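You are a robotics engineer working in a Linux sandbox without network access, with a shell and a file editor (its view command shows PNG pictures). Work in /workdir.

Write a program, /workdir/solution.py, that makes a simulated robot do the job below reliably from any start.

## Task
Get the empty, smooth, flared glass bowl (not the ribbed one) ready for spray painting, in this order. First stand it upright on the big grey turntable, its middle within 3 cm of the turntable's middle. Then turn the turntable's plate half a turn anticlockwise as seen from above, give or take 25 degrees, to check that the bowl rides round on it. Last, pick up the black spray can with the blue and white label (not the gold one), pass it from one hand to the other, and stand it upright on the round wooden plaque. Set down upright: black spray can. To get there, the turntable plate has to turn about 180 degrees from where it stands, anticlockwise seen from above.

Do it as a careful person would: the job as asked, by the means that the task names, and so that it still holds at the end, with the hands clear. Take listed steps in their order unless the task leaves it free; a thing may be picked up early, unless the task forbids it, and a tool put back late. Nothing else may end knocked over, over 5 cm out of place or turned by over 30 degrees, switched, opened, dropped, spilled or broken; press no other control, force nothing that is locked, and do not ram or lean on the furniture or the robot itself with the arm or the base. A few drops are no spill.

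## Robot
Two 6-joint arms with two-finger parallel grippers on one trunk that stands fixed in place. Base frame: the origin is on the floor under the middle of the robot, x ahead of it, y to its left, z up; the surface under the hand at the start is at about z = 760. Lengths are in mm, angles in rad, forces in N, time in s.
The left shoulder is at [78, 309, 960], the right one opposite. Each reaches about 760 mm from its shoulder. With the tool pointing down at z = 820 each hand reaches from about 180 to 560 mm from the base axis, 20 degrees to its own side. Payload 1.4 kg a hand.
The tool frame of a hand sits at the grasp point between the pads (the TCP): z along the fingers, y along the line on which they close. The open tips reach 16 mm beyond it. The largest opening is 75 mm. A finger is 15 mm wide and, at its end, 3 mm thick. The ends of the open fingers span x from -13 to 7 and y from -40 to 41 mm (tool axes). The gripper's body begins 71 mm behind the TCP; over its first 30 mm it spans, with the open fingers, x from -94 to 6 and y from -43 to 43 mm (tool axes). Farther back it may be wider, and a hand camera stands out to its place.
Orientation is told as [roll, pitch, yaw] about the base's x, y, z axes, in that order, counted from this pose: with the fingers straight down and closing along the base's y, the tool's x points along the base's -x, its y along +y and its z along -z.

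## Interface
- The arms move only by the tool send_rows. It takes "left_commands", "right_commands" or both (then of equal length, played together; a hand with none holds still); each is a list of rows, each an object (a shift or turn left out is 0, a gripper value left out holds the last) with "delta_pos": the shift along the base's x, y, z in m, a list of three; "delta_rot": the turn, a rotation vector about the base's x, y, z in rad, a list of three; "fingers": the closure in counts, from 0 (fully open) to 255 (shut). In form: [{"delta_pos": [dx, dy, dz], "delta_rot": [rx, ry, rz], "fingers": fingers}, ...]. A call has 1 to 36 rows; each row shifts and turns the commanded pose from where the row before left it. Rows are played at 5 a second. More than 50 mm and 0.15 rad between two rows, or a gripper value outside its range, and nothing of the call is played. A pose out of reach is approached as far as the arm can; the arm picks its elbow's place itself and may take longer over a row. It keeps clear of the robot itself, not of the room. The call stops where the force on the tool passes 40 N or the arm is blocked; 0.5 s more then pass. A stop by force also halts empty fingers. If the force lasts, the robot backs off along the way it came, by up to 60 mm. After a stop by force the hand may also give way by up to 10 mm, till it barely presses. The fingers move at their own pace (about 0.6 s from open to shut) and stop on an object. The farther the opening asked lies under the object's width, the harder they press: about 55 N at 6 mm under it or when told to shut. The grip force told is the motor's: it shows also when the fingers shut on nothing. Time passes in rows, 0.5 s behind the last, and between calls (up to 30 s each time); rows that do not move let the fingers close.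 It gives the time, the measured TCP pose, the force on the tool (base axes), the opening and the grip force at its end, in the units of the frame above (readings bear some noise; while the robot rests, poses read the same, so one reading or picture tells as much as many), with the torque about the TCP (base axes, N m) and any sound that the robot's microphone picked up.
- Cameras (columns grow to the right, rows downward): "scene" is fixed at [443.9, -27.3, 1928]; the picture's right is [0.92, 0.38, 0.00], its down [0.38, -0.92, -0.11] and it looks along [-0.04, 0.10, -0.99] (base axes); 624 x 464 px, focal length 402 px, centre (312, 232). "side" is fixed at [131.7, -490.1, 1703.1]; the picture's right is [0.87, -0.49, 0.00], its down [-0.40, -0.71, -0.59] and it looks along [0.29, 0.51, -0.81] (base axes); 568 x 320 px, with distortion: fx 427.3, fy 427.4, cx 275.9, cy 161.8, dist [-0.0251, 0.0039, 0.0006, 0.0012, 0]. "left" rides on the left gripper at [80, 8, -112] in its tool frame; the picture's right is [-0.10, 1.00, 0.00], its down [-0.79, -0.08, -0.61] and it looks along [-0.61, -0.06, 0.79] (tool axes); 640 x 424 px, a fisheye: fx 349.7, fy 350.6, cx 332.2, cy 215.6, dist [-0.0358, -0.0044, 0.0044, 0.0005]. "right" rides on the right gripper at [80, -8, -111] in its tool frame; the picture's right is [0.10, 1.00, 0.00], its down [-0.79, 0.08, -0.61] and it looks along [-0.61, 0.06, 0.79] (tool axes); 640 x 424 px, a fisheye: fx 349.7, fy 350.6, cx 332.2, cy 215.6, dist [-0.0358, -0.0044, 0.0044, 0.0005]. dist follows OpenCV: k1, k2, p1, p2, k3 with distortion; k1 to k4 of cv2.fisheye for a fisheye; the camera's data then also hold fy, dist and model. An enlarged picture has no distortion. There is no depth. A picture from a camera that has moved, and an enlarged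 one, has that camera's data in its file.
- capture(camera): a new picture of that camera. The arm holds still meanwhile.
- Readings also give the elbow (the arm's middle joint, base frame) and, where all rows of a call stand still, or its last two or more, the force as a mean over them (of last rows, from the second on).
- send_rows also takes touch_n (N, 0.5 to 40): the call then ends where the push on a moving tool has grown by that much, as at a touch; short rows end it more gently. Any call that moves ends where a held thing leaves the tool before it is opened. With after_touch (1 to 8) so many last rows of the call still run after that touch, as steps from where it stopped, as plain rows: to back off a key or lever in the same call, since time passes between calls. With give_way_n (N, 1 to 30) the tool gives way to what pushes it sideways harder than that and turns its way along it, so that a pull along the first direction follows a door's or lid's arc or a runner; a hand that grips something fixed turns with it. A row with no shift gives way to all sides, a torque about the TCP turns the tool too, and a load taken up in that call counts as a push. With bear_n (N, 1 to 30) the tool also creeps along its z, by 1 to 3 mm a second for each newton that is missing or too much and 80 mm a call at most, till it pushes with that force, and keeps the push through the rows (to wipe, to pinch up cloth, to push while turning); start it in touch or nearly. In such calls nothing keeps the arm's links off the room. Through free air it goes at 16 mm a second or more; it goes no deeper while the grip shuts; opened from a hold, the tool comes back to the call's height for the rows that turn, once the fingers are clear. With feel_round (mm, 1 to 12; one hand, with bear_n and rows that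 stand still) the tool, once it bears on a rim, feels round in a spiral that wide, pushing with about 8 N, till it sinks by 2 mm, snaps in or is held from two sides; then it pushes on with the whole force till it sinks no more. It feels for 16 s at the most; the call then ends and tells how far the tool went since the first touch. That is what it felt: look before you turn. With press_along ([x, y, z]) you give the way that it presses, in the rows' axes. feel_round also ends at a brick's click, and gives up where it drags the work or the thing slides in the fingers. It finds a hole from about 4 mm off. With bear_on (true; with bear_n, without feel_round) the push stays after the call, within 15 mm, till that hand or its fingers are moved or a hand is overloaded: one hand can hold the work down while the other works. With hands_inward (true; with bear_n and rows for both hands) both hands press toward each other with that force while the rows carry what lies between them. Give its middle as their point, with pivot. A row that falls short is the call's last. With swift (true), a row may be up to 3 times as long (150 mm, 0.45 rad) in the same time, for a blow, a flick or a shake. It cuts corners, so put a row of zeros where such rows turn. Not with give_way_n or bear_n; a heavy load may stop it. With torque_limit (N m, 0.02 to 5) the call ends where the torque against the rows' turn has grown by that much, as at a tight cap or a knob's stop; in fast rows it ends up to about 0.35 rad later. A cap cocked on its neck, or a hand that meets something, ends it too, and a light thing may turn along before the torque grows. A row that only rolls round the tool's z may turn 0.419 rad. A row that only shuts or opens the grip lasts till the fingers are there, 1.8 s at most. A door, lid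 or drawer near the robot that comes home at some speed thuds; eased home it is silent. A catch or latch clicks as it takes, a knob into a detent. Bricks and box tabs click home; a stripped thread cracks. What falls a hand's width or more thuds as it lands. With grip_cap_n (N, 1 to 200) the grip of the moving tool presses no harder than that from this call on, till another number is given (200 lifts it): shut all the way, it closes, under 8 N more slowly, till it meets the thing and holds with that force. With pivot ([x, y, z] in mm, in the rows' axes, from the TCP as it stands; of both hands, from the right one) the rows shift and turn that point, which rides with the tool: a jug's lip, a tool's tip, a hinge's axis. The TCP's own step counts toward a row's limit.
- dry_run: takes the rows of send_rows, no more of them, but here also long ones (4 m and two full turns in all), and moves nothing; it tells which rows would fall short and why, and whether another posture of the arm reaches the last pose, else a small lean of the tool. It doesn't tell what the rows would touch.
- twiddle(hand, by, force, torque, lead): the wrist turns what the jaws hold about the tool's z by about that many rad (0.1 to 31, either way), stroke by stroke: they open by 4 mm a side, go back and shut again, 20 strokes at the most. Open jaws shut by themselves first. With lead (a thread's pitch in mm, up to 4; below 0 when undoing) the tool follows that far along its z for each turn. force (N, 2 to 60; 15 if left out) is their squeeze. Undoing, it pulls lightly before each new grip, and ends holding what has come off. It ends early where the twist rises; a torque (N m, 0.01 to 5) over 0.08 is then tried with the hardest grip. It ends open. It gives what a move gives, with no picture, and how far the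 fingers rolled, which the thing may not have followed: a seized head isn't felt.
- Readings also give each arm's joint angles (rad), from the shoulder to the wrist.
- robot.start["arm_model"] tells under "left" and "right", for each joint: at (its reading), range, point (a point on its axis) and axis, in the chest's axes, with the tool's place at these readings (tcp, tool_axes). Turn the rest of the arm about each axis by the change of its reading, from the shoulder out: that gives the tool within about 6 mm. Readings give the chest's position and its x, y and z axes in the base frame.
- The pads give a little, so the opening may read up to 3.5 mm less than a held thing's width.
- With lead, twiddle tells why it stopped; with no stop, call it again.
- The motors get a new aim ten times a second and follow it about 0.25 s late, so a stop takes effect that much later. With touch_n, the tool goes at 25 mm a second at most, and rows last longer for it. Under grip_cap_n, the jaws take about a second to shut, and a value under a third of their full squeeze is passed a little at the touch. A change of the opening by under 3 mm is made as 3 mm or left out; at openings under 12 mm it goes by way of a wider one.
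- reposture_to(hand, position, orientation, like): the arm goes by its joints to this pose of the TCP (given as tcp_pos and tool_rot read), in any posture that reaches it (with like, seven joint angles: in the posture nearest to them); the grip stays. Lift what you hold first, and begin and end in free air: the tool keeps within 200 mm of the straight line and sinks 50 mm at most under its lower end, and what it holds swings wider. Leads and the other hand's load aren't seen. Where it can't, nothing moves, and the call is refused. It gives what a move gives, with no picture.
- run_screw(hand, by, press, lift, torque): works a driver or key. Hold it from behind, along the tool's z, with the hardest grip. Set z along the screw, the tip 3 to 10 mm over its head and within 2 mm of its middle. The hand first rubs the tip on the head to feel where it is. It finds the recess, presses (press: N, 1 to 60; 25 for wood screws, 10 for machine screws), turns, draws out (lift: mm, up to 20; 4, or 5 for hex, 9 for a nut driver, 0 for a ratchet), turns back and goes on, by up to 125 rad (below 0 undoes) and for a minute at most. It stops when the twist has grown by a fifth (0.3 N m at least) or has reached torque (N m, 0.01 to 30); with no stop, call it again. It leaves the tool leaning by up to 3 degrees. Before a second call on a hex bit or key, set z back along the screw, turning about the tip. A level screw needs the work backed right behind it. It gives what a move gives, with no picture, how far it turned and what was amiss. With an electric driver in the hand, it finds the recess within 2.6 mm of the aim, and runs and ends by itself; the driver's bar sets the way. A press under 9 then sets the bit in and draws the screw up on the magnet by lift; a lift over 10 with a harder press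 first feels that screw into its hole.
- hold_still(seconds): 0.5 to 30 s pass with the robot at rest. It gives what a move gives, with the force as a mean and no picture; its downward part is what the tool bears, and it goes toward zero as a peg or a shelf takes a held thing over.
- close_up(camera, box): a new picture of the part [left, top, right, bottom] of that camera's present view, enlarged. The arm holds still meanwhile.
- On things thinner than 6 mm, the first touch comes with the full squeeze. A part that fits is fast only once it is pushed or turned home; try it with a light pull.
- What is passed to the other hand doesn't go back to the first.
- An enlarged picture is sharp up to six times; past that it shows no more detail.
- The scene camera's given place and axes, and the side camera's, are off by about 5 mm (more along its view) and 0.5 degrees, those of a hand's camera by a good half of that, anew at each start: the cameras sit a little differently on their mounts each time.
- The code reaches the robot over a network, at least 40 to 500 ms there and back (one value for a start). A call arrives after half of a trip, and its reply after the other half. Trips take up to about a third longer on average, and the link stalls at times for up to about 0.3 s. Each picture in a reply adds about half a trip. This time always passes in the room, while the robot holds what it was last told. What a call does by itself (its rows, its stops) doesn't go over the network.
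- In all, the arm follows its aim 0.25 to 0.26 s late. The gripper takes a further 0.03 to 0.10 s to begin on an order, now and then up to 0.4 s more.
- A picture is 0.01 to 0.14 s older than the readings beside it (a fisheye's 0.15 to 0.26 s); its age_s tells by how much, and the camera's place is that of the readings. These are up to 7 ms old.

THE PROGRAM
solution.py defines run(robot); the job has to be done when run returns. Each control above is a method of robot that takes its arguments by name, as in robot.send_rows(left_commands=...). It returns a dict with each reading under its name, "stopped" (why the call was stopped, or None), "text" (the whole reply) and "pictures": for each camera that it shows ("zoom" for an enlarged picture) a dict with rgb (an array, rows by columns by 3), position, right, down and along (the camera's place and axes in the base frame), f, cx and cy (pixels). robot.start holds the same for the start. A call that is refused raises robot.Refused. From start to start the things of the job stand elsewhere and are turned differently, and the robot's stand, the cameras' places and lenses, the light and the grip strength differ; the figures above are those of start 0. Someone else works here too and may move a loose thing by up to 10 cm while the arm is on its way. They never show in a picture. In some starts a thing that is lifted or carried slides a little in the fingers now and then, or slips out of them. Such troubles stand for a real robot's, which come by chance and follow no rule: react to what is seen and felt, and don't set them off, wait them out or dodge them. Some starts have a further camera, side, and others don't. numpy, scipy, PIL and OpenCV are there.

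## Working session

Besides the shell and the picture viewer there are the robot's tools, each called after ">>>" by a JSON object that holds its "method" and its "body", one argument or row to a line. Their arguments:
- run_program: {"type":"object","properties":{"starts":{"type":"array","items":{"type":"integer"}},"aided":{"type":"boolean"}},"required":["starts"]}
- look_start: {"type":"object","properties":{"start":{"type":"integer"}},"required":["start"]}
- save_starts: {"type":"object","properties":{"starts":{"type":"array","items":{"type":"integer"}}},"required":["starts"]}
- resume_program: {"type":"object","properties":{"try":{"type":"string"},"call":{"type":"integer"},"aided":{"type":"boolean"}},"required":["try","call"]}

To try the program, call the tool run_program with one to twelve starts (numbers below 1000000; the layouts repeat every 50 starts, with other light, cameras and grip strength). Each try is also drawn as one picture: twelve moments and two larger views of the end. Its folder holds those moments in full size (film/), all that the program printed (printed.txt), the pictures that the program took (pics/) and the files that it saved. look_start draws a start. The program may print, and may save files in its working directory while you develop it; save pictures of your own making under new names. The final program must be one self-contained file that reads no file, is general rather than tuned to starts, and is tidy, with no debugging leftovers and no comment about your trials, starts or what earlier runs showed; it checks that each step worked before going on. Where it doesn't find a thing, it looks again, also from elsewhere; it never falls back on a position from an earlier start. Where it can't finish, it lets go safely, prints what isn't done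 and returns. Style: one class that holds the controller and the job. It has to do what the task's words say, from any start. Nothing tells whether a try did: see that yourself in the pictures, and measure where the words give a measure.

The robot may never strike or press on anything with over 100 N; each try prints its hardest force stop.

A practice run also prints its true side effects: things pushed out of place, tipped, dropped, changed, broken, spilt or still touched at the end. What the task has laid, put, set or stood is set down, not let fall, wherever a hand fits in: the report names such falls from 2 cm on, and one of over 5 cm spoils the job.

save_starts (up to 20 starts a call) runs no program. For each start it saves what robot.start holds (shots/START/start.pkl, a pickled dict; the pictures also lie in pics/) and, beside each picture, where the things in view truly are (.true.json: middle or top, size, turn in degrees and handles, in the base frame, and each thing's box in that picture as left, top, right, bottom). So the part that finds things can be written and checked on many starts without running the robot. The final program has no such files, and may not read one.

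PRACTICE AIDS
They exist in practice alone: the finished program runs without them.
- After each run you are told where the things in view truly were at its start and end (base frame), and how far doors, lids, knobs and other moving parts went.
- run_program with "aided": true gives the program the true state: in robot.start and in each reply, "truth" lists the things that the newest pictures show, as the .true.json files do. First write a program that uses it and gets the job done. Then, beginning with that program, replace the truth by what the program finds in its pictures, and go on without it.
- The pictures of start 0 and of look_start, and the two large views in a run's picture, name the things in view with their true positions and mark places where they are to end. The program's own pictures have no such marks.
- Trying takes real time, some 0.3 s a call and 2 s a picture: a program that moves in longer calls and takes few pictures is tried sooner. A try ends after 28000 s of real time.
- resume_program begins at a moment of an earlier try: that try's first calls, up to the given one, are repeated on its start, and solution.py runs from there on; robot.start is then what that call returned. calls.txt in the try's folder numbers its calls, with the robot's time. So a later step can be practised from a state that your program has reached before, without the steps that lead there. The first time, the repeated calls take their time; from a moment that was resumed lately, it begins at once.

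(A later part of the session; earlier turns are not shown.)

```bash
cd /workdir; cat dev/src/40_scene.py dev/src/45_survey.py dev/src/50_plan.py
```

```text
    # ------------------------------------------------------------------ the scene camera

    def scene_picture(self, raw=None, without_can=False):
        """A picture of the scene camera, whole or enlarged, with the robot and perhaps the can masked."""
        pic = self.picture(raw or self.robot.capture(camera="scene")["pictures"]["scene"])
        robot = np.zeros(pic["rgb"].shape[:2], np.uint8)
        corners = self.slab + SLAB_HALF * np.array(list(itertools.product((-1, 1), repeat=3)))
        cv2.fillConvexPoly(robot, cv2.convexHull(self.project(pic, corners).astype(np.int32)), 1)
        balls = [(vec(0, 0, np.arange(880, 1500, 30)), np.full(21, 35))]
        balls += [self.balls(hand, self.where(hand), self.gap(hand)) for hand in SIDE]
        if without_can and "can" in self.things:
            holders = [hand for hand, load in self.held.items() if load and load[0] == "can"]
            can = self.load_pose(holders[0]) if holders else self.things["can"]
            balls.append((carry(can, vec(0, 0, np.arange(0, 201, 20))), np.full(11, CAN_R - 5)))
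        for middles, radii in balls:
            sizes = (radii + 10) * pic["f"] / np.maximum((middles - pic["eye"]) @ pic["along"], 100)
            for (u, v), size in zip(self.project(pic, middles), sizes):
                cv2.circle(robot, (int(u), int(v)), int(size), 1, -1)
        pic["hidden"] = robot > 0
        pic["edges"] = self.edges(pic["rgb"], pic["hidden"])
        return pic

    def close_up(self, middle, radius, without_can=False):
        """An enlarged scene picture of a ball of space, or None where that is out of view."""
        whole = self.picture(self.robot.start["pictures"]["scene"])
        centre, size = self.project(whole, middle), whole["rgb"].shape[1::-1]
        half = max(radius * whole["f"] / ((middle - whole["eye"]) @ whole["along"]), 36)
        low, high = np.maximum(centre - half, 0), np.minimum(centre + half, size)
        if (high - low).min() < 20:
            return None
        box = [int(value) for value in (*low, *high)]
        return self.scene_picture(self.robot.close_up(camera="scene", box=box)["pictures"]["zoom"], without_can)

    def ring_places(self, pic, name):
        """The likeliest places of a round thing in a whole scene picture, the best first."""
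        radius, height, foot = {"plate": (PLATE_R, PLATE_TOP, PLATE_TOP), "plaque": (PLAQUE_R - 1, TABLE + 4, TABLE),
                                "bowl": (BOWL_R, TABLE + BOWL_H, TABLE),
                                "ribbed": (RIBBED_R, TABLE + RIBBED_H, TABLE)}[name]
        grid = vec(*np.meshgrid(np.arange(-20, 1100, 2.0), np.arange(-850, 850, 2.0)), height)
        pixels = self.project(pic, grid)
        rgb = self.sample(pic["rgb"], pixels)
        shown = self.sample((~pic["hidden"]).astype(np.float32), pixels) > 0.9
        field = self.edges(rgb, cv2.dilate((~shown).astype(np.uint8), np.ones((5, 5))) > 0)
        dx, dy = np.meshgrid(*[np.arange(-140, 141, 2.0)] * 2)
        r, turn = np.hypot(dx, dy), np.arctan2(dy, dx)

        def mean(image, kernel):
            return cv2.filter2D(image.astype(np.float32), -1, kernel.astype(np.float32), borderType=cv2.BORDER_CONSTANT)

        band = np.exp(-0.5 * ((r - radius) / 3) ** 2) / (pi * radius)
        score = mean(field[..., 0], band * np.cos(2 * turn)) + mean(field[..., 1], band * np.sin(2 * turn))
        score /= np.maximum(mean(shown, band / band.sum()), 0.6)
        inner = (r < 0.8 * radius) / (r < 0.8 * radius).sum()
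        seen = np.maximum(mean(shown, inner), 0.2)
        colour = rgb.astype(np.float32)
        tint = (colour[..., 0] - colour[..., 2]) / (colour.mean(-1) + 10)
        tint -= np.median(tint[shown & (grid[..., 0] > 450)])
        dark = colour.mean(-1) < 0.5 * np.median(colour.mean(-1)[shown & (grid[..., 0] > 450)])
        if name == "plaque":
            score *= np.clip(mean(tint * shown, inner) / seen / 0.1, 0, 1)
        elif name == "ribbed":
            score *= np.clip(0.5 + 5 * mean(dark * shown, inner) / seen, 0, 1)
        else:
            score *= np.clip(1 - 4 * mean((dark | (tint > 0.15)) * shown, inner) / seen, 0, 1)
        return [(value, pose([*grid[i, j, :2], foot])) for value, i, j in self.peaks(score, 21)]

    @staticmethod
    def peaks(score, width, count=3):
        places = np.argwhere((score == maximum_filter(score, width)) & (score > 0))
        return sorted(((float(score[tuple(place)]), *place) for place in places), reverse=True)[:count]

    def can_looks(self, pic, T):
        """How much a picture looks like the black can at each of the poses T: a black top on a light label."""
        if "black" not in pic:
            colour = cv2.GaussianBlur(pic["rgb"].astype(np.float32), (0, 0), 0.8)
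            grey = colour.mean(-1) / np.percentile(colour.mean(-1)[~pic["hidden"]], 70)
            warm = (colour[..., 0] - colour[..., 2]) / (colour.mean(-1) + 20)
            warm -= np.median(warm[(grey > 0.9) & ~pic["hidden"]])
            black = np.clip((0.68 - grey) / 0.15, 0, 1) * np.clip((0.3 - np.abs(warm)) / 0.1, 0, 1)
            pic["black"] = np.where(pic["hidden"], 0.4, black).astype(np.float32)
        view = unit(pic["eye"] - T[..., :3, 3] - CAN_SHOULDER * T[..., :3, 2])
        slant = (view * T[..., :3, 2]).sum(-1, keepdims=True)
        side = unit(np.cross(T[..., :3, 2], view))
        upward, front = np.cross(view, side), np.cross(side, T[..., :3, 2])
        turns = np.linspace(-1, 1, 7)[:, None]

        def blackness(height, radius, first, second, span):
            points = (T[..., :3, 3] + height * T[..., :3, 2])[..., None, :] + radius * (
                np.cos(span * turns) * first[..., None, :] + np.sin(span * turns) * side[..., None, :])
            return self.sample(pic["black"], self.project(pic, points + second[..., None, :]), 0.4).mean(-1)

        top = (blackness(CAN_SHOULDER + 4, 26, upward, 0 * view, 1.5) + blackness(CAN_H - 8, 11, upward, 0 * view, 2.7)
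               + blackness(CAN_SHOULDER + 8, 28, front, 0 * view, 1.2)) / 3
        around = (blackness(CAN_SHOULDER, 44, side, 0 * view, 0) + blackness(CAN_SHOULDER, 44, -side, 0 * view, 0)
                  + blackness(CAN_H, 42, upward, 0 * view, 1.5) + blackness(110, CAN_R, front, 0 * view, 1.0)
                  + blackness(30, CAN_R + 4 * np.abs(slant[..., None, :]), front, 0 * view, 1.0)) / 5
        return top - around

    def can_places(self, pic):
        """The likeliest places of the upright can in a whole scene picture, the best first."""
        grid = pose(vec(*np.meshgrid(np.arange(180, 950, 6.0), np.arange(-650, 650, 6.0)), TABLE))
        return [(value, grid[i, j]) for value, i, j in self.peaks(self.can_looks(pic, grid), 13)]


    def ground(self, place, name):
        """The height at which a thing stands at a place."""
        for under, radius, top in (("plate", PLATE_R, PLATE_TOP), ("plaque", PLAQUE_R - 6, PLAQUE_TOP)):
            if name in ("bowl", "can") and under in self.things and norm(place[:2] - self.things[under][:2, 3]) < radius:
                return top
        return PLATE_TOP if name == "plate" else TABLE

    def lettering(self, pic, T):
        """How much more the trigger's end of the can's head glitters with white print than the other end."""
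        grey = pic["rgb"].mean(-1).astype(np.float32)
        ends = [self.sample(grey, self.project(pic, carry(T, vec(x + np.arange(-7, 8)[:, None], np.arange(-11, 12),
                                                                 CAN_H).reshape(-1, 3)))) for x in (-18, 6)]
        first, second = (np.percentile(end, 90) - np.percentile(end, 30) for end in ends)
        return (first - second) / (first + second + 10)

    def fit(self, pic, name, T):
        """Fits a thing that stands near the pose T to a scene picture. Returns its support and pose."""
        def step(T, shift, turn, seeds):
            spread = np.diag([shift, shift, 0.01, 1e-4, 1e-4, turn]) ** 2
            twist, _, found = self.align(pic, self.outline(name, T, pic["eye"]), T[:3, 3], spread, seeds)
            return self.support(found), nudge(T, twist)

        if name != "can":
            return step(step(T, 8, 1e-4, 400)[1], 1.5, 1e-4, 30)
        fits = [step(T @ spin(turn), 6, 0.2, 500) for turn in np.arange(12) * pi / 6]
        support, T = max(fits, key=lambda fit: fit[0] + 0.15 * self.lettering(pic, fit[1]))
        support, T = step(T, 1.5, 0.05, 50)
        return support * np.clip(self.can_looks(pic, T) / 0.6, 0, 1), T

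    def inspect(self, name, T):
        """Looks closely for a thing near the pose T. Returns its support and pose."""
        height, radius = {"plate": (0, 140), "plaque": (6, 80), "bowl": (75, 115), "can": (135, 85)}[name]
        pic = self.close_up(T[:3, 3] + height * UP, radius, name != "can")
        if pic is None:
            return 0.0, T
        support, T = self.fit(pic, name, T)
        rise = self.ground(T[:3, 3], name) - T[2, 3]
        return self.fit(pic, name, raised(T, rise)) if abs(rise) > 1 else (support, T)

    def locate(self, pic, name):
        """Finds a thing from a whole scene picture on. Returns its pose, or None."""
        if name in self.things and "tool" not in pic:
            x, y, _ = place = self.things[name][:3, 3]
            support, T = self.inspect(name, upright((x, y, self.ground(place, name)), self.things[name]))
            if support > 0.5:
                return T
        best, found = 0.4, None
        for score, T in self.can_places(pic) if name == "can" else self.ring_places(pic, name):
            if best < min(score, 1) - 0.15 or found is None:
                support, T = self.fit(pic, name, T) if "tool" in pic else self.inspect(name, T)
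                if support * min(score, 1) > best:
                    best, found = support * min(score, 1), T
        return found

    def locate_slab(self, pic):
        """Finds the front edge of the robot's stand as the scene camera sees it."""
        x, y, z = SLAB_MIDDLE + SLAB_HALF
        z -= 2 * SLAB_HALF[2] * (pic["eye"][0] > x)
        edge = self.polyline([(x, -y, z), (x, y, z)], 8)
        grey = pic["rgb"].mean(-1).astype(np.float32)
        shifts = np.arange(-30, 31.0)
        profile = self.sample(grey, self.project(pic, edge[:, None, :3] + shifts[:, None] * [1, 0, 0]), np.nan)
        steps = np.nan_to_num(profile[:, 4:] - profile[:, :-4]).mean(0)
        if steps.max() > 10:
            self.slab = SLAB_MIDDLE + [shifts[2:-2][steps.argmax()], 0, 0]

    def tick_angle(self, pic):
        """The direction of the plate's red tick from its middle, or None where it doesn't show."""
        colour = pic["rgb"].astype(np.float32)
        red = (colour[..., 0] - colour[..., 1:].max(-1)) / (colour[..., 0] + 30)
        turns, radii = np.arange(-pi, pi, 0.005), np.arange(99, 112, 2.0)[:, None]
        ring = self.things["plate"][:3, 3] + vec(radii * np.cos(turns), radii * np.sin(turns), 0)
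        redness = self.sample(red, self.project(pic, ring)).mean(0)
        redness -= (np.roll(redness, 12) + np.roll(redness, -12)) / 2
        return turns[redness.argmax()] if redness.max() > 0.06 else None

    # ------------------------------------------------------------------ choosing grasps

    @staticmethod
    def worry(room):
        """The cost of having only so much room."""
        return np.where(room > 2, 10 * np.exp(-np.maximum(room, 0) / 10), np.inf)

    def access(self, hand, name, T, lift=True, ignore=()):
        """The cost of coming to grasp poses T with open fingers, or leaving them, and of lifting from there."""
        ignore = (name, *ignore)
        room = self.room(hand, T, OPENING[name], ignore=ignore)
        good = room > 0
        for step in (backed(T[good], STANDOFF[name]), raised(T[good], CARRY_HEIGHT[name] + 5))[:1 + lift]:
            room[good] = np.minimum(room[good], self.room(hand, step, OPENING[name], ignore=ignore))
        return self.worry(room)

    def strain(self, hand, A, B):
        """The cost of the wrist's change from tool poses A to B, and of passing the joints' ends on the way."""
        midway = nudge(A, np.multiply.outer([0.3, 0.5, 0.7], between(A, B)))
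        beyond = np.clip(-self.leeway(hand, midway).min(0) / 8, 0, 12)
        return ((self.joints(hand, A) - self.joints(hand, B))[..., 3:] ** 2).sum(-1) / 8 + beyond

    @staticmethod
    def bowl_grasps():
        """Pinches of the bowl's wall under its rim (the camera to either side, by turns about its axis)."""
        return spin(TURNS) @ tool((-79, 0, 81), 0, BOWL_LEAN, np.array([[-pi / 2], [pi / 2]])) @ pose((8, 0, 0))

    def can_grasps(self):
        """Grasps of the can (kinds by turns about its axis), their costs, and which kinds are by the head.

        The head is taken by its flat sides and the body from any side that stays clear of the trigger."""
        head = [(pitch, flip) for pitch in radians(np.arange(-80, 81, 10)) for flip in (0, pi)
                if pitch * np.cos(flip) > -1.05]
        body = [(height, radians(dip), flip) for height in (105, 125, 145)
                for dip, flip in ((0, 0), (10, 0), (0, pi), (20, pi))]
        kinds = [tool((0, 0, 219), 0, pitch, flip) @ pose((3, 0, 0)) for pitch, flip in head]
        kinds += [tool((7, 0, height), 0, pi / 2 - dip, flip) for height, dip, flip in body]
        costs = [pitch ** 2 / 2 for pitch, _ in head] + [abs(height - 130) / 30 + 1.5 * (flip == 0) for height, _, flip in body]
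        grasps, by_head = spin(TURNS) @ np.array(kinds)[:, None], np.arange(len(kinds)) < len(head)
        top = np.vstack([TRIGGER, vec([-22, -6, 10], 0, 218, 20)])
        balls = self.gripper_balls(2 * CAN_R)
        room = (norm(carry(grasps, balls[:, :3])[..., None, :] - top[:, :3], axis=-1) - top[:, 3] - balls[:, 3:]).min((2, 3))
        fitting = np.where(by_head[:, None], np.where(TURNS == 0, 0, np.inf), self.worry(room - 4))
        return grasps, np.array(costs)[:, None] + fitting, by_head

    def free_spots(self, name, spacing):
        """Poses on the bare table where a thing could stand, between places that are known to bear things."""
        radius = BOWL_R if name == "bowl" else CAN_R + 20
        places = vec(*np.meshgrid(np.arange(210, 720, spacing), np.arange(-500, 501, spacing)), TABLE).reshape(-1, 3)
        places = np.vstack([places, vec(*self.things[name][:2, 3], TABLE)])
        places = places[Delaunay(self.footing).find_simplex(places[:, :2]) >= 0]
        room = self.clearance(places[:, None] + vec(0, 0, [5, 90, 180]), radius, ("table", name))
        colour = self.overview["rgb"].astype(np.float32)
        grey, warm = colour.mean(-1), (colour[..., 0] - colour[..., 2]) / (colour.mean(-1) + 20)
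        usual = [np.median(self.sample(image, self.project(self.overview, places))) for image in (grey, warm)]
        odd = ((grey < 0.45 * usual[0]) | (np.abs(warm - usual[1]) > 0.15)).astype(np.float32)
        patch = np.vstack([self.ring(r, 0, 16)[:, :3] for r in (15, 30, 45)])
        share = self.sample(odd, self.project(self.overview, places[:, None] + patch), 1.0).mean(-1)
        own = norm(places[:, :2] - self.things[name][:2, 3], axis=1) < 30
        return pose(places[(room > 10) & ((share < 0.07) | own)])

    def reaches(self, hand, name, T, **room):
        """Whether an empty hand has a way to where it begins to close in on the grasp pose T."""
        return self.free_route(hand, backed(T, STANDOFF[name]), gap=OPENING[name], **room) is not None

    def carry_way(self, hand, load, start, spot):
        """A level way for a load from the tool pose start to above a spot."""
        goal = raised(spot, CARRY_HEIGHT[load[0]]) @ inv(load[1])
        return self.level_route(hand, load, start, goal, gap=30, ignore=(load[0], "table"))

    def landing(self, hand, load, start, place):
        """The spot, turned as suits best, on which a load can be stood at a place from the tool pose start, or None."""
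        spots = place @ spin(TURNS)
        costs = (self.access(hand, load[0], spots @ inv(load[1]), ignore=("plate", "plaque"))
                 + self.strain(hand, start, spots @ inv(load[1]))
                 + 0.4 * np.abs(wrap(heading_of(spots) - heading_of(start @ load[1]))))
        for i in np.argsort(costs)[:3]:
            if costs[i] < np.inf and self.carry_way(hand, load, start, spots[i]) is not None:
                return spots[i]
        return None

    def plan_move(self, name, spots, spot_costs=0.0, hands=tuple(SIDE)):
        """The best way to stand a thing on one of the spots with one hand: (cost, hand, grasp, pose at the end)."""
        grasps, costs = (self.bowl_grasps(), 0.0) if name == "bowl" else self.can_grasps()[:2]
        here, options = self.things[name], []
        for hand in hands:
            take = self.access(hand, name, here @ grasps) + costs
            leave = self.access(hand, name, spots[:, None, None] @ grasps, ignore=("plate", "plaque"))
            twist = np.abs(wrap(TURNS - heading_of(here) - TURNS[:, None]))
            total = take[:, :, None] + leave[:, :, None] + 0.4 * twist + np.reshape(spot_costs, (-1, 1, 1, 1))
            s, k, i, j = np.nonzero(total < np.inf)
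            total[s, k, i, j] += self.strain(hand, here @ grasps[k, i], spots[s] @ grasps[k, j])
            for index in np.argsort(total, axis=None)[:12]:
                s, k, i, j = np.unravel_index(index, total.shape)
                options.append((total[s, k, i, j], hand, grasps[k, i], spots[s] @ spin(TURNS[j] - TURNS[i])))
        for cost, hand, grasp, end in sorted(options, key=lambda option: option[0]):
            start = raised(here, CARRY_HEIGHT[name]) @ grasp
            if (cost < np.inf and self.carry_way(hand, (name, inv(grasp)), start, end) is not None
                    and self.reaches(hand, name, here @ grasp)):
                return cost, hand, grasp, end
        return np.inf, None, None, None

    def can_spot(self):
        """The pose nearest to the plaque's middle where the can has room to stand."""
        shifts = vec(*np.meshgrid(*[np.arange(-36, 37, 2.0)] * 2), 0).reshape(-1, 3)
        places = self.things["plaque"][:3, 3] + shifts + (PLAQUE_TOP - TABLE) * UP
        room = self.clearance(places[:, None] + vec(0, 0, [33, 60, 90, 150]), CAN_R, ("table", "plaque", "can"))
        return pose(places[np.argmin(norm(shifts, axis=1) + 4 * np.maximum(6 - room, 0))])

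    def plan_pass(self):
        """The best way to pass the can: (giver, its grasp, the can's pose at the meeting, the taker's grasp)."""
        every, costs, by_head = self.can_grasps()
        kind, turn = np.nonzero(costs < np.inf)
        grasps, here, goal = every[kind, turn], self.things["can"], self.can_spot()
        spots = raised(np.vstack([self.free_spots("can", 45), goal[None]]), CARRY_HEIGHT["can"])
        meetings = (spots[:, None] @ spin(TURNS)).reshape(-1, 4, 4)
        detour = (cdist(meetings[:, :2, 3], [here[:2, 3], goal[:2, 3]]).sum(1) / 400
                  + 0.3 * np.abs(wrap(heading_of(meetings) - heading_of(here))))
        meet = {hand: self.access(hand, "can", spots[:, None, None] @ every, False, ("arm",))
                [:, kind, (np.arange(len(TURNS))[:, None] + turn) % len(TURNS)].reshape(len(meetings), -1)
                + costs[kind, turn] for hand in SIDE}
        options = []
        for giver, taker in OTHER.items():
            give = meet[giver] + self.access(giver, "can", here @ grasps) + 1.5 * ~by_head[kind] + detour[:, None]
            get, ends = meet[taker].copy(), self.access(taker, "can", goal @ every, ignore=("plaque",))
            m, a = np.nonzero(give < np.inf)
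            give[m, a] += self.strain(giver, here @ grasps[a], meetings[m] @ grasps[a])
            for k in range(len(every)):
                m, b = np.nonzero((get < np.inf) & (kind == k))
                good = np.argsort(ends[k])[:8]
                onward = self.strain(taker, (meetings[m] @ grasps[b])[:, None], goal @ every[k, good]) + ends[k, good]
                get[m, b] += onward.min(1)
            odds = give + get.min(1, keepdims=True) - self.rng.gumbel(size=give.shape)
            m, a = np.unravel_index(np.argsort(odds, axis=None)[:800].repeat(3), give.shape)
            odds = np.where(by_head[kind[a], None] & by_head[kind], np.inf, get[m])
            b = (odds - self.rng.gumbel(size=odds.shape)).argmin(1)
            room = self.between_hands(giver, meetings[m] @ grasps[a], meetings[m] @ grasps[b])
            total = give[m, a] + get[m, b] + self.worry(room - 4) + 50 * (giver == self.receiver)
            options += [(total[i], giver, grasps[a[i]], meetings[m[i]], grasps[b[i]]) for i in np.argsort(total)[:8]]
        for cost, giver, grasp, meeting, taking in sorted(options, key=lambda option: option[0]):
            start, spot = raised(here, CARRY_HEIGHT["can"]) @ grasp, raised(meeting, -CARRY_HEIGHT["can"])
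            load, taker = ("can", inv(grasp)), OTHER[giver]
            holding = self.balls(giver, meeting @ grasp, OPEN_GAP, load)
            if (cost < np.inf and self.carry_way(giver, load, start, spot) is not None
                    and self.landing(taker, ("can", inv(taking)), meeting @ taking, goal) is not None
                    and self.reaches(giver, "can", here @ grasp)
                    and self.reaches(taker, "can", meeting @ taking, other=holding, ignore=("can",))):
                self.plan_cost = cost
                return giver, grasp, meeting, taking
        raise Setback("there is no way to pass the can")

    def between_hands(self, giver, giving, taking):
        """The room between the arms at pairs of grasps, while one comes to the can and the other then leaves it."""
        depths = np.array([0, STANDOFF["can"]])
        first, sizes = self.balls(giver, backed(giving[:, None], depths))
        second, radii = self.balls(OTHER[giver], backed(taking[:, None], depths))
        reach = np.tile(sizes, 2)[:, None] + np.tile(radii, 2)
        return np.array([(cdist(np.vstack(a), np.vstack(b)) - reach).min() for a, b in zip(first, second)])

    def plan_stroke(self, angle):
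        """The best stroke of shut fingertips on the plate's rim toward a turn by this angle: (hand, tool poses)."""
        step = radians(5)
        turns = np.sign(angle) * step * np.arange(72)
        count = min(int(abs(angle) / step) + 1, 19)
        ways = np.array([tool((-104, 0, 0), slant, tilt, roll) @ pose((0, 0, -16))
                         for slant in (-0.6, -0.3, 0, 0.3, 0.6) for tilt in radians([20, 30, 40, 50])
                         for roll in (-pi / 2, pi / 2, pi)])
        T = self.things["plate"] @ spin(turns)[None] @ ways[:, None]
        options = []
        for hand in SIDE:
            room = np.minimum(self.room(hand, T, 0, ignore=("plate",)), self.room(hand, raised(T, 35), 0))
            worst = cost = self.worry(room - 5) + 0.3 * np.abs(np.arccos(-T[..., 2, 2]) - 0.6)
            for length in range(1, count + 1):
                worst = np.maximum(worst, np.roll(cost, -length, axis=1))
                way, first = np.unravel_index(worst.argmin(), worst.shape)
                options.append((worst.min() + 4 * count / length, hand, ways[way], turns[first], length * step))
        for cost, hand, way, first, length in sorted(options, key=lambda option: option[0]):
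            turns = first + np.sign(angle) * np.linspace(0, min(length, abs(angle)), int(length / 0.05) + 3)
            stroke = self.things["plate"] @ spin(turns) @ way
            if cost < np.inf and self.free_route(hand, raised(stroke[0], 35), gap=0) is not None:
                self.plan_cost = cost
                return hand, stroke
        raise Setback("neither hand can reach the plate's rim")
```

```bash
cd /workdir; cat dev/src/60_job.py; cat dev/hook.py dev/build.py dev/ed.py
```

```text
    # ------------------------------------------------------------------ handling things

    def take(self, hand, name, grasp):
        """Brings a hand to a grasp, guided by its camera, and shuts it."""
        goal = self.things[name] @ grasp
        self.set_gap(hand, OPENING[name])
        self.travel(hand, backed(goal, STANDOFF[name]))
        self.engaged[hand] = name
        for share, doubt in ((1, 30), (0.6, 12), (0, 4.5)):
            stop = backed(goal, share * STANDOFF[name])
            self.settle(hand, stop, 8, tries=1)
            if not self.sight(hand, name, doubt) and share:
                raise Setback(f"the {name} is not where it was seen")
            self.settle(hand, stop, 4 if share == 1 else 2.5)
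        if norm(between(self.where(hand), goal)[:3]) > 8:
            raise Setback(f"the {hand} hand does not get to the {name}")
        self.set_gap(hand, 0)
        width = 4 if name == "bowl" else 2 * (CAN_R if grasp[2, 3] < CAN_SHOULDER else HEAD_Y)
        if not max(width - 6, 0.8) < self.gap(hand) < width + 6:
            raise Setback(f"the fingers did not close well on the {name}")
        self.held[hand] = (name, inv(self.where(hand)) @ self.things[name])

    def load_pose(self, hand):
        return self.where(hand) @ self.held[hand][1]

    def level(self, hand, place, within=4):
        """Measures how the load sits, and brings it upright to a place, turned a little if the arm needs that."""
        self.sight_load(hand)
        load, turns = self.held[hand], np.linspace(-0.3, 0.3, 7)
        goals = upright(place, self.load_pose(hand)) @ spin(turns) @ inv(load[1])
        room = self.room(hand, goals, self.gap(hand), load, ("table", *WORK))
        self.settle(hand, goals[np.argmax(np.minimum(room, 8) - 20 * np.abs(turns))], within)

    def lift(self, hand):
        name = self.held[hand][0]
        above = raised(self.where(hand), CARRY_HEIGHT[name])
        self.bear(hand, WEIGHT[name])
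        self.settle(hand, above, 6, speed=6)
        self.level(hand, self.things[name][:3, 3] + CARRY_HEIGHT[name] * UP)

    def bring(self, hand, spot):
        """Carries the load, low and upright, to above a spot."""
        self.follow(hand, self.carry_way(hand, self.held[hand], self.where(hand), spot), 15)

    def set_down(self, hand, place):
        """Stands the load, which is above a place, on it and lets go."""
        self.level(hand, place + 12 * UP, 3)
        self.glide(hand, raised(self.where(hand), place[2] - self.load_pose(hand)[2, 3]), 3)
        self.let_go(hand)

    def let_go(self, hand):
        """Hands the load's weight over to what is under it, and draws the hand back. A load that sinks is kept."""
        name, start = self.held[hand][0], self.where(hand)
        for _ in range(2):
            before = self.reading(hand)
            self.bear(hand, -0.5)
            sunk = before[2, 3] - self.reading(hand)[2, 3]
            if sunk < 10:
                self.disown(hand)
                return self.back_off(hand)
            self.burden[hand] = WEIGHT[name] * min(sunk / 24, 1)
        self.glide(hand, raised(start, 12), 5)
        raise Setback(f"nothing bears the {name} here")

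    def disown(self, hand):
        """Notes that a hand's load now stands under where it was held."""
        name, T = self.held[hand][0], self.load_pose(hand)
        self.things[name] = upright((*T[:2, 3], self.ground(T[:3, 3], name)), T)
        self.held[hand] = None

    def back_off(self, hand):
        """Opens a hand that is at a thing and draws it back without brushing the thing."""
        name, here = self.engaged[hand], self.where(hand)
        self.held[hand] = None
        if name in OPENING:
            self.set_gap(hand, OPENING[name])
        self.engaged[hand] = None
        if name in OPENING:
            self.bear(hand, 0)
            self.settle(hand, here, 2.5, tries=2)
            self.glide(hand, backed(here, STANDOFF[name]), 9)
        elif name:
            self.bear(hand, 0)
            self.glide(hand, raised(here, 35), 9)

    def has_moved(self, name):
        """Looks whether a thing has been moved, and notes where to. One that is hidden counts as unmoved."""
        T = self.locate(self.scene_picture(without_can=True), name)
        if T is None or not 6 < norm(T[:2, 3] - self.things[name][:2, 3]) < 130:
            return False
        self.things[name] = T
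        return True

    def deliver(self, hand, under):
        """Stands the load on the plate or the plaque, following this if it is moved meanwhile."""
        self.has_moved(under)
        for _ in range(4):
            place = self.things[under] if under == "plate" else self.can_spot()
            spot = self.landing(hand, self.held[hand], self.where(hand), place)
            if spot is None:
                break
            self.bring(hand, spot)
            if self.sight(hand, under, 20) or not self.has_moved(under):
                return self.set_down(hand, spot[:3, 3])
        raise Setback(f"the {hand} hand cannot bring the {self.held[hand][0]} to the {under}")

    def put_aside(self, hand):
        """Stands a hand's load on a free spot of the table nearby, or else right where it is."""
        name = self.held[hand][0]
        self.bear(hand, WEIGHT[name])
        self.level(hand, self.load_pose(hand)[:3, 3])
        here, spots = self.load_pose(hand)[:3, 3], self.free_spots(name, 20)
        for place in spots[np.argsort(norm(spots[:, :3, 3] - here, axis=1))[:60:12]]:
            spot = self.landing(hand, self.held[hand], self.where(hand), place)
            if spot is not None:
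                self.bring(hand, spot)
                return self.set_down(hand, spot[:3, 3])
        self.set_down(hand, vec(*here[:2], self.ground(here, name)))

    def clear_hands(self):
        """Empties both hands without letting anything fall, and parks the arms."""
        for hand in SIDE:
            if self.held[hand] and not self.grips(hand):
                self.disown(hand)
                self.burden[hand] = 0.0
        if all(self.held.values()):
            self.bear(self.giver, WEIGHT["can"])
            self.back_off(OTHER[self.giver])
        for hand in sorted(SIDE, key=lambda hand: bool(self.held[hand])):
            if self.held[hand]:
                self.park(OTHER[hand])
                self.put_aside(hand)
            self.back_off(hand)
        for hand in SIDE:
            self.park(hand)

    # ------------------------------------------------------------------ the job

    def find(self, name):
        """Finds a thing with the scene camera, or else with a hand's. The can may cover the plaque."""
        T = self.locate(self.overview, name)
        around = [self.things[name][:3, 3]] if name in self.things else []
        if T is None and name == "plaque" and "can" in self.things and norm(self.things["can"][:3, 3] - around) < 50:
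            T = self.things[name]
        for place, hand in itertools.product(around + [(450, 150, TABLE), (450, -250, TABLE)], SIDE):
            if T is None:
                self.look_at(hand, np.array(place) + [(0, 0, 0), (80, 0, 0), (-80, 0, 0), (0, 80, 0), (0, -80, 0)])
                T = self.locate(self.hand_picture(hand), name)
                self.park(hand)
        if T is None:
            raise Setback(f"the {name} is nowhere to be seen")
        self.things[name] = T

    def find_tick(self):
        """Finds the direction of the plate's tick with the scene camera, or else with a hand's."""
        plate = self.things["plate"]
        pic = self.close_up(plate[:3, 3], 130)
        tick = self.tick_angle(pic) if pic else None
        for hand, side in itertools.product(("right", "left"), (1, -1)):
            if tick is None:
                self.look_at(hand, plate[:3, 3] + side * self.ring(100, 0, 12)[:7, :3])
                self.sight(hand, "plate")
                tick = self.tick_angle(self.hand_picture(hand))
                self.park(hand)
        if tick is None:
            raise Setback("the plate's tick does not show")
        return tick

    def survey(self):
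        """Finds the job's things and how far the plate has turned."""
        self.overview = self.scene_picture()
        if not self.things:
            self.locate_slab(self.overview)
            for score, T in self.ring_places(self.overview, "ribbed")[:1]:
                if score > 0.68:
                    self.things["ribbed"] = T
        for name in WORK:
            self.find(name)
        feet = [carry(T, self.ring(FOOT_R[name], 0, 12)[:, :3])[:, :2] for name, T in self.things.items()]
        self.footing = np.vstack([self.footing, *feet])
        tick = self.find_tick()
        if self.first_tick is None:
            self.first_tick = tick
        self.turned = wrap(tick - self.first_tick - 2) + 2

    def place_bowl(self):
        """Stands the bowl on the plate, or first where a hand that reaches the plate can take it."""
        plate = self.things["plate"]
        cost, hand, grasp, spot = self.plan_move("bowl", plate[None])
        direct = cost < 3
        if not direct:
            spots, grasps = self.free_spots("bowl", 30), self.bowl_grasps()
            onward = np.min([self.access(h, "bowl", spots[:, None, None] @ grasps).min((1, 2))
                             + self.access(h, "bowl", plate @ grasps, ignore=("plate",)).min() for h in SIDE], 0)
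            away = norm(spots[:, :2, 3] - self.things["bowl"][:2, 3], axis=1)
            staged = self.plan_move("bowl", spots, onward + norm(spots[:, :2, 3] - plate[:2, 3], axis=1) / 150
                                    + 10 * (away < 50))
            direct = cost <= staged[0]
            if not direct:
                cost, hand, grasp, spot = staged
        if hand is None:
            raise Setback("neither hand can move the bowl")
        self.take(hand, "bowl", grasp)
        self.lift(hand)
        if direct:
            self.deliver(hand, "plate")
        else:
            self.bring(hand, spot)
            self.sight(hand)
            self.set_down(hand, spot[:3, 3])

    def turn_plate(self):
        """Gives the plate one stroke with shut fingertips near its rim."""
        hand, way = self.plan_stroke(pi - self.turned)
        self.set_gap(hand, 0)
        self.travel(hand, raised(way[0], 35))
        self.engaged[hand] = "plate"
        if not self.sight(hand, "plate"):
            raise Setback("the plate is not where it was seen")
        self.settle(hand, raised(way[0], 10), 3)
        self.glide(hand, way[0], 4)
        self.bear(hand, -PRESS)
        self.follow(hand, way, 8)
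        self.back_off(hand)

    def move_can(self):
        """Takes the can, passes it to the other hand unless that is done, and stands it on the plaque."""
        if self.receiver:
            _, hand, grasp, _ = self.plan_move("can", self.can_spot()[None], hands=[self.receiver])
            if hand:
                self.take(hand, "can", grasp)
                self.lift(hand)
                return self.deliver(hand, "plaque")
        self.giver, grasp, meeting, taking = self.plan_pass()
        giver, taker = self.giver, OTHER[self.giver]
        self.take(giver, "can", grasp)
        self.lift(giver)
        self.bring(giver, raised(meeting, -CARRY_HEIGHT["can"]))
        self.level(giver, meeting[:3, 3])
        self.things["can"] = self.load_pose(giver)
        self.take(taker, "can", taking)
        self.bear(giver, WEIGHT["can"] / 2)
        self.bear(taker, WEIGHT["can"])
        self.bear(giver, 0)
        self.receiver = taker
        self.back_off(giver)
        self.park(giver)
        self.level(taker, meeting[:3, 3])
        self.deliver(taker, "plaque")

    def steps_left(self):
        """What is still to do, in order, as (description, step)."""
        def off(name, T):
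            return norm(self.things[name][:2, 3] - T[:2, 3])

        seen = self.first_tick is not None
        steps = [("the bowl is not on the turntable's middle", self.place_bowl,
                  seen and off("bowl", self.things["plate"]) < 21),
                 ("the plate has not made its half turn", self.turn_plate, abs(self.turned - pi) < radians(11)),
                 ("the can is not passed over and stood on the plaque", self.move_can,
                  self.receiver and off("can", self.can_spot()) < 19 and lean(self.things["can"]) < 0.2)]
        return [(text, step) for text, step, done in steps if not done]

    def run(self):
        """Looks, does the first step that is still due, and looks again, till all is done."""
        for hand in SIDE:
            self.fit_mount(hand, self.robot.start["pictures"][hand])
        setbacks = []
        for rounds_left in range(ROUNDS, 0, -1):
            try:
                self.clear_hands()
                if len(setbacks) > 3 and len(set(setbacks[-4:])) == 1:
                    break
                self.survey()
                steps = self.steps_left()
                if not steps or rounds_left <= 3:
                    break
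                for hand in SIDE:
                    if not self.sightings[hand]:
                        self.calibrate(hand)
                        self.park(hand)
                steps[0][1]()
                setbacks.clear()
            except Setback as setback:
                setbacks.append(str(setback))
                print(f"Setback: {setback}.")
        undone = "; ".join(text for text, _ in self.steps_left())
        print(f"Not done: {undone}." if undone else "Done.")


def run(robot):
    Job(robot).run()
import pickle, traceback, builtins
np.set_printoptions(precision=1,suppress=True,linewidth=220)
NM={'plate':'turntable plate','plaque':'round wooden plaque','bowl':'flared bowl','can':'black spray paint can'}
def tw(t): return f'{t[:3]} {np.degrees(t[3:])}'
class Spy:
    def __init__(s,r): s.r=r; s.start=r.start; s.Refused=r.Refused; s.n=0; s.truth={}; s.last=None
    def __getattr__(s,k):
        f=getattr(s.r,k)
        def g(**kw):
            s.n+=1; o=f(**kw); s.last=o
            if o.get('pictures') and o.get('truth'): s.fresh={t['name']:t for t in o['truth']}; s.truth.update(s.fresh)
            return o
        return g
class Dev(Job):
    def __init__(s,r):
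        super().__init__(Spy(r)); s.out=open('log.txt','w'); s.last_align=None; globals()['print']=s.say; s.dump=[]
    def say(s,*a): s.log('SAY',*a); builtins.print(str(a[0])[:150],*a[1:])
    def log(s,*a): builtins.print(f'#{s.robot.n} t{s.now["time_s"]:.0f}',*a,file=s.out,flush=True)
    def tr(s,name,T):
        t=s.robot.truth.get(NM.get(name))
        if not t: return ''
        h={'bowl':47,'can':113.5,'plaque':6,'plate':-4}[name]
        return f'| vs true {carry(T,[(0,0,h)])[0]-t["centre"]} tilt {np.degrees(lean(T)):.1f}/{t.get("tilt")} z{t.get("foot_top_z",[0])[0]}'+(f' dyaw {np.degrees(wrap(heading_of(T)-radians(t["yaw"]))):.0f}' if name=='can' else '')
    def send(s,hand,targets,fingers=None,**kw):
        before=s.reading(hand); r=None; aim=getattr(s,'aim',None); s.aim=None
        try: super().send(hand,targets,fingers)
        except Setback as e: r=str(e); raise
        finally:
            o=s.now; q=s.joints(hand,s.reading(hand)); lead=s.joints(hand,targets[-1])-q; k=s.sag(hand,q,1.0)/FRICTION
            if len(targets)>1 or r or norm(between(before,s.reading(hand))[:3])>1.5:
                s.log(f'  {hand[0]} {len(targets)}r',f'f{fingers}' if fingers is not None else '','at',s.reading(hand)[:3,3].round(),'miss '+tw(between(aim,s.reading(hand))) if aim is not None else 'moved '+tw(between(before,s.reading(hand))),f'B{s.burden[hand]:.1f}/{(lead/FRICTION)@k/(k@k):.1f}','F',np.array(o[hand+'_force']).round(),'w',o[hand+'_grip_width'],r or '',{k:v for k,v in o.items() if not k.startswith(('left_','right_','chest','left joints','right joints')) and k not in('time_s','text','pictures','stopped','truth')} or '')
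    def drive(s,hand,targets,burden=None):
        s.aim=targets[-1]; super().drive(hand,targets,burden)
    def align(s,pic,outline,pivot,spread,seeds=1500):
        r=super().align(pic,outline,pivot,spread,seeds); s.aligns=getattr(s,'aligns',[])[-3:]+[(pic,outline,pivot,r)]; return r
    def draw(s,tag,k):
        im=None
        for pic,outline,pivot,(t,_,found) in s.aligns[-k:]:
            if im is None:
                im=(255*(pic['rgb']/255.)**0.8).astype(np.uint8); im[pic['hidden']]//=2
                for u,v in s.drawn(pic,outline,pivot,np.zeros((1,6)))[0][0]:
                    if abs(u)+abs(v)<4000: cv2.circle(im,(int(u),int(v)),1,(0,90,255),-1)
            for (u,v),f in zip(s.drawn(pic,outline,pivot,t[None])[0][0],found):
                if abs(u)+abs(v)<4000: cv2.circle(im,(int(u),int(v)),1,(0,200,0) if f>0.5 else (255,0,0),-1)
        cv2.putText(im,f'{s.robot.n} {tag}',(5,18),0,0.6,(255,0,255),2); cv2.imwrite(f'v{s.robot.n:03d}.jpg',im[:,:,::-1])
    def hand_picture(s,hand):
        pic=super().hand_picture(hand)
        s.dump.append((s.robot.n,hand,{k:v for k,v in s.now.items() if k not in('pictures','text')},{k:v for k,v in pic.items() if k not in('rgb','edges','hidden')},dict(s.things),dict(s.held),dict(s.mount),{h:list(v) for h,v in s.sightings.items()},dict(s.robot.truth)))
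        return pic
    def sight(s,hand,focus=None,*a):
        T=s.where(hand); ok=super().sight(hand,focus,*a); r=s.support(s.aligns[-1][3][2])
        s.log(f"SIGHT {hand} {focus} sup {r:.2f}{'' if ok else ' REJECTED'} change",tw(between(T,s.where(hand))),'err',tw(s.error(hand,s.reading(hand))),s.tr(focus,s.things[focus]) if focus else ''); s.draw(f'{hand} {focus} {r:.2f}',2 if focus else 1); return ok
    def sight_load(s,hand,**kw):
        n,a=s.held[hand]; super().sight_load(hand); r=s.support(s.aligns[-1][3][2]); T=s.where(hand)
        s.log(f'LOAD {hand} {n} sup {r:.2f} change',tw(between(T@a,T@s.held[hand][1])),s.tr(n,T@s.held[hand][1])); s.draw(f'{hand} load {r:.2f}',2); return r
    def inspect(s,name,T):
        r=super().inspect(name,T); s.log(f'INSPECT {name} sup {r[0]:.2f} at',r[1][:3,3],s.tr(name,r[1])); return r
    def steps_left(s):
        r=super().steps_left(); s.log(f'TURN {np.degrees(s.turned):.1f} true',s.robot.truth.get('turntable plate',{}).get('now'),'left',len(r)); return r
def traced(name):
    def f(s,*a,**k):
        s.log(name.upper(),*[x if isinstance(x,str) else (f'{x[:3,3]}z{x[:3,2]*10}' if getattr(x,'shape',0)==(4,4) else '') for x in a]); return getattr(Job,name)(s,*a,**k)
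    setattr(Dev,name,f)
for n in 'take lift bring set_down let_go survey place_bowl turn_plate move_can deliver calibrate'.split():
    if hasattr(Job,n): traced(n)
def run(robot):
    j=Dev(robot)
    try: j.run()
    except Exception: j.log(traceback.format_exc()); builtins.print(traceback.format_exc()[-300:])
    pickle.dump(j.dump,open('dump.pkl','wb'))
"""python3 dev/build.py [hook.py]  -> solution.py"""
import sys,glob
src=''.join(open(f).read() for f in sorted(glob.glob('/workdir/dev/src/*.py')))
for f in sys.argv[1:]: src+='\n\n'+open(f).read()
open('/workdir/solution.py','w').write(src)
compile(src,'solution.py','exec'); print(len(src.splitlines()),'lines')
def sub(f,a,b):
    f='/workdir/dev/src/'+f
    s=open(f).read(); assert s.count(a)==1,(f,a,s.count(a)); open(f,'w').write(s.replace(a,b))
def method(f,name,new):
    """replace a whole method (with its decorator) by new text"""
    import re
    f='/workdir/dev/src/'+f; s=open(f).read()
    m=re.search(r'(    @staticmethod\n)?    def '+name+r'\(.*?\n(?=\n    (def|@|#)|\n\ndef |\n*\Z)',s,re.S); assert m,(f,name)
    open(f,'w').write(s[:m.start()]+new.lstrip('\n')+s[m.end():])
```

```bash
cd /workdir; ls runs | tail -15; cd runs/018_start36 2>/dev/null && ls | head -80 && grep -v '   [lr] ' log.txt | tail -60 | cut -c1-230
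```

```text
017_start26
017_start27
017_start28
018_start31
018_start32
018_start33
018_start34
018_start36
018_start37
018_start50
018_start51
018_start52
018_start53
018_start54
018_start56
calls.txt
dump.pkl
film
film.png
log.txt
pics
printed.txt
solution.py
v015.jpg
v019.jpg
v024.jpg
v027.jpg
v032.jpg
v036.jpg
v040.jpg
v048.jpg
v056.jpg
v058.jpg
v076.jpg
v095.jpg
v114.jpg
v131.jpg
v135.jpg
v138.jpg
v143.jpg
v146.jpg
v151.jpg
v155.jpg
v159.jpg
v169.jpg
v174.jpg
v178.jpg
v182.jpg
v186.jpg
v190.jpg
v196.jpg
v205.jpg
v208.jpg
v217.jpg
v222.jpg
#182 t416 LOAD right can sup 0.46 change [-4.4 -2.1 -3.4] [-0.8  2.4  0.8] | vs true [  8.1   4.8 -23.4] tilt 18.2/18 z767.0 dyaw -3
#183 t420 SAY Setback: the right arm is held back.
#186 t424 LOAD right can sup 0.47 change [  2.2  -3.1 -14.5] [ 0.9 -2.7  0.5] | vs true [  4.   -1.  -39.1] tilt 19.2/20 z767.0 dyaw -3
#187 t429 SAY Setback: the right arm is held back.
#190 t432 LOAD right can sup 0.40 change [23.1  4.7 -5.5] [ 2.2 -6.2  2.9] | vs true [ 12.6   2.3 -44.8] tilt 9.4/16 z769.0 dyaw 0
#193 t443 BRING right [530.   0. 760.]z[ 0.  0. 10.]
#194 t449 SET_DOWN right 
#196 t450 LOAD right can sup 0.33 change [ 7.2  5.9 -2.5] [ 3.7  0.1 -0.7] | vs true [ 16.   -2.1 -43.7] tilt 4.5/22 z828.0 dyaw 1
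#199 t459 LET_GO right
#202 t468 SAY Setback: nothing bears the can here.
#205 t471 LOAD right can sup 0.33 change [ 5.3 -3.5 -1.2] [-1.  -1.3  0.7] | vs true [ 20.   -3.2 -44.5] tilt 1.5/26 z801.0 dyaw 2
#205 t471 BRING right [530.   0. 760.]z[ 0.  0. 10.]
#206 t473 SET_DOWN right 
#208 t474 LOAD right can sup 0.31 change [ 9.9 -6.9  4.6] [-2.8 -4.  -0.9] | vs true [ 23.3  -1.5 -39.3] tilt 6.3/26 z833.0 dyaw 2
#211 t482 LET_GO right
#214 t492 SAY Setback: nothing bears the can here.
#217 t495 LOAD right can sup 0.33 change [-14.6   9.    5.4] [3.7 5.6 1.1] | vs true [ 16.3   0.4 -36.9] tilt 6.6/20 z811.0 dyaw 3
#219 t501 BRING right [530.  20. 760.]z[ 0.  0. 10.]
#220 t504 SET_DOWN right 
#222 t506 LOAD right can sup 0.36 change [14.5 -4.6  4.7] [-1.7 -5.3 -0.6] | vs true [ 26.9   4.3 -30.9] tilt 5.8/26 z822.0 dyaw 3
#224 t512 LET_GO right
#231 t537 SURVEY
#233 t537 INSPECT plate sup 0.97 at [ 555.  -183.1  786. ] | vs true [-1.   7.9 -0. ] tilt 0.0/None z0
#234 t537 INSPECT plaque sup 0.16 at [419.9  40.3 760. ] | vs true [-2.1 77.3 -0. ] tilt 0.0/0 z760.0
#235 t537 INSPECT plaque sup 0.71 at [420.6 -30.  760. ] | vs true [-1.4  7.   0. ] tilt 0.0/0 z760.0
#236 t537 INSPECT bowl sup 0.74 at [ 564.8 -181.7  786. ] | vs true [-0.2  7.3  0. ] tilt 0.0/0 z786.0
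#237 t537 INSPECT can sup 0.00 at [527.6  13.9 760. ] | vs true [ 96.6 -40.1  80.5] tilt 0.0/90 z746.0 dyaw -91
#238 t537 INSPECT can sup 0.15 at [884.9 135.5 760. ] | vs true [453.9  81.5  80.5] tilt 0.0/90 z746.0 dyaw -65
#239 t537 INSPECT can sup 0.13 at [ 284.3 -500.2  760. ] | vs true [-146.7 -554.2   80.5] tilt 0.0/90 z746.0 dyaw 15
#240 t537 INSPECT can sup 0.08 at [ 256.9 -257.5  760. ] | vs true [-174.1 -311.5   80.5] tilt 0.0/90 z746.0 dyaw -114
#270 t670 SAY Setback: the can is nowhere to be seen.
#270 t670 SURVEY
#272 t670 INSPECT plate sup 0.97 at [ 555.  -183.1  786. ] | vs true [-1.   7.9 -0. ] tilt 0.0/None z0
#273 t670 INSPECT plaque sup 0.71 at [420.6 -30.  760. ] | vs true [-1.4  7.   0. ] tilt 0.0/0 z760.0
#274 t670 INSPECT bowl sup 0.75 at [ 564.7 -181.7  786. ] | vs true [-0.3  7.3  0. ] tilt 0.0/0 z786.0
#275 t670 INSPECT can sup 0.00 at [515.4  16.3 760. ] | vs true [ 84.4 -37.7  80.5] tilt 0.0/90 z746.0 dyaw 89
#276 t670 INSPECT can sup 0.23 at [880. 162. 760.] | vs true [449.  108.   80.5] tilt 0.0/90 z746.0 dyaw -76
#277 t670 INSPECT can sup 0.09 at [ 289.1 -498.8  760. ] | vs true [-141.9 -552.8   80.5] tilt 0.0/90 z746.0 dyaw 19
#278 t670 INSPECT can sup 0.09 at [ 257.3 -257.6  760. ] | vs true [-173.7 -311.6   80.5] tilt 0.0/90 z746.0 dyaw -25
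#304 t791 SAY Setback: the can is nowhere to be seen.
#304 t791 SURVEY
#306 t791 INSPECT plate sup 0.96 at [ 555.  -183.1  786. ] | vs true [-1.   7.9 -0. ] tilt 0.0/None z0
#307 t791 INSPECT plaque sup 0.70 at [420.6 -30.1 760. ] | vs true [-1.4  6.9  0. ] tilt 0.0/0 z760.0
#308 t791 INSPECT bowl sup 0.75 at [ 564.8 -181.6  786. ] | vs true [-0.2  7.4  0. ] tilt 0.0/0 z786.0
#309 t791 INSPECT can sup 0.01 at [508.2  17.2 760. ] | vs true [ 77.2 -36.8  80.5] tilt 0.0/90 z746.0 dyaw 91
#310 t791 INSPECT can sup 0.24 at [877.4 162.1 760. ] | vs true [446.4 108.1  80.5] tilt 0.0/90 z746.0 dyaw -75
#311 t791 INSPECT can sup 0.12 at [ 284.9 -500.3  760. ] | vs true [-146.1 -554.3   80.5] tilt 0.0/90 z746.0 dyaw 31
#312 t791 INSPECT can sup 0.06 at [ 254.3 -259.1  760. ] | vs true [-176.7 -313.1   80.5] tilt 0.0/90 z746.0 dyaw -117
#340 t919 SAY Setback: the can is nowhere to be seen.
#340 t919 SURVEY
#342 t919 INSPECT plate sup 0.97 at [ 555.  -183.2  786. ] | vs true [-1.   7.8 -0. ] tilt 0.0/None z0
#343 t919 INSPECT plaque sup 0.71 at [420.6 -30.1 760. ] | vs true [-1.4  6.9  0. ] tilt 0.0/0 z760.0
#344 t919 INSPECT bowl sup 0.74 at [ 564.7 -181.7  786. ] | vs true [-0.3  7.3  0. ] tilt 0.0/0 z786.0
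#345 t919 INSPECT can sup 0.01 at [508.2  17.3 760. ] | vs true [ 77.2 -36.7  80.5] tilt 0.0/90 z746.0 dyaw 91
#346 t919 INSPECT can sup 0.16 at [891.8 139.4 760. ] | vs true [460.8  85.4  80.5] tilt 0.0/90 z746.0 dyaw -162
#347 t919 INSPECT can sup 0.09 at [ 288.2 -500.5  760. ] | vs true [-142.8 -554.5   80.5] tilt 0.0/90 z746.0 dyaw 23
#348 t919 INSPECT can sup 0.06 at [ 260.3 -256.   760. ] | vs true [-170.7 -310.    80.5] tilt 0.0/90 z746.0 dyaw -97
#372 t1036 SAY Setback: the can is nowhere to be seen.
#372 t1036 TURN 180.5 true 181.1 left 1
#372 t1036 SAY Not done: the can is not passed over and stood on the plaque.
```

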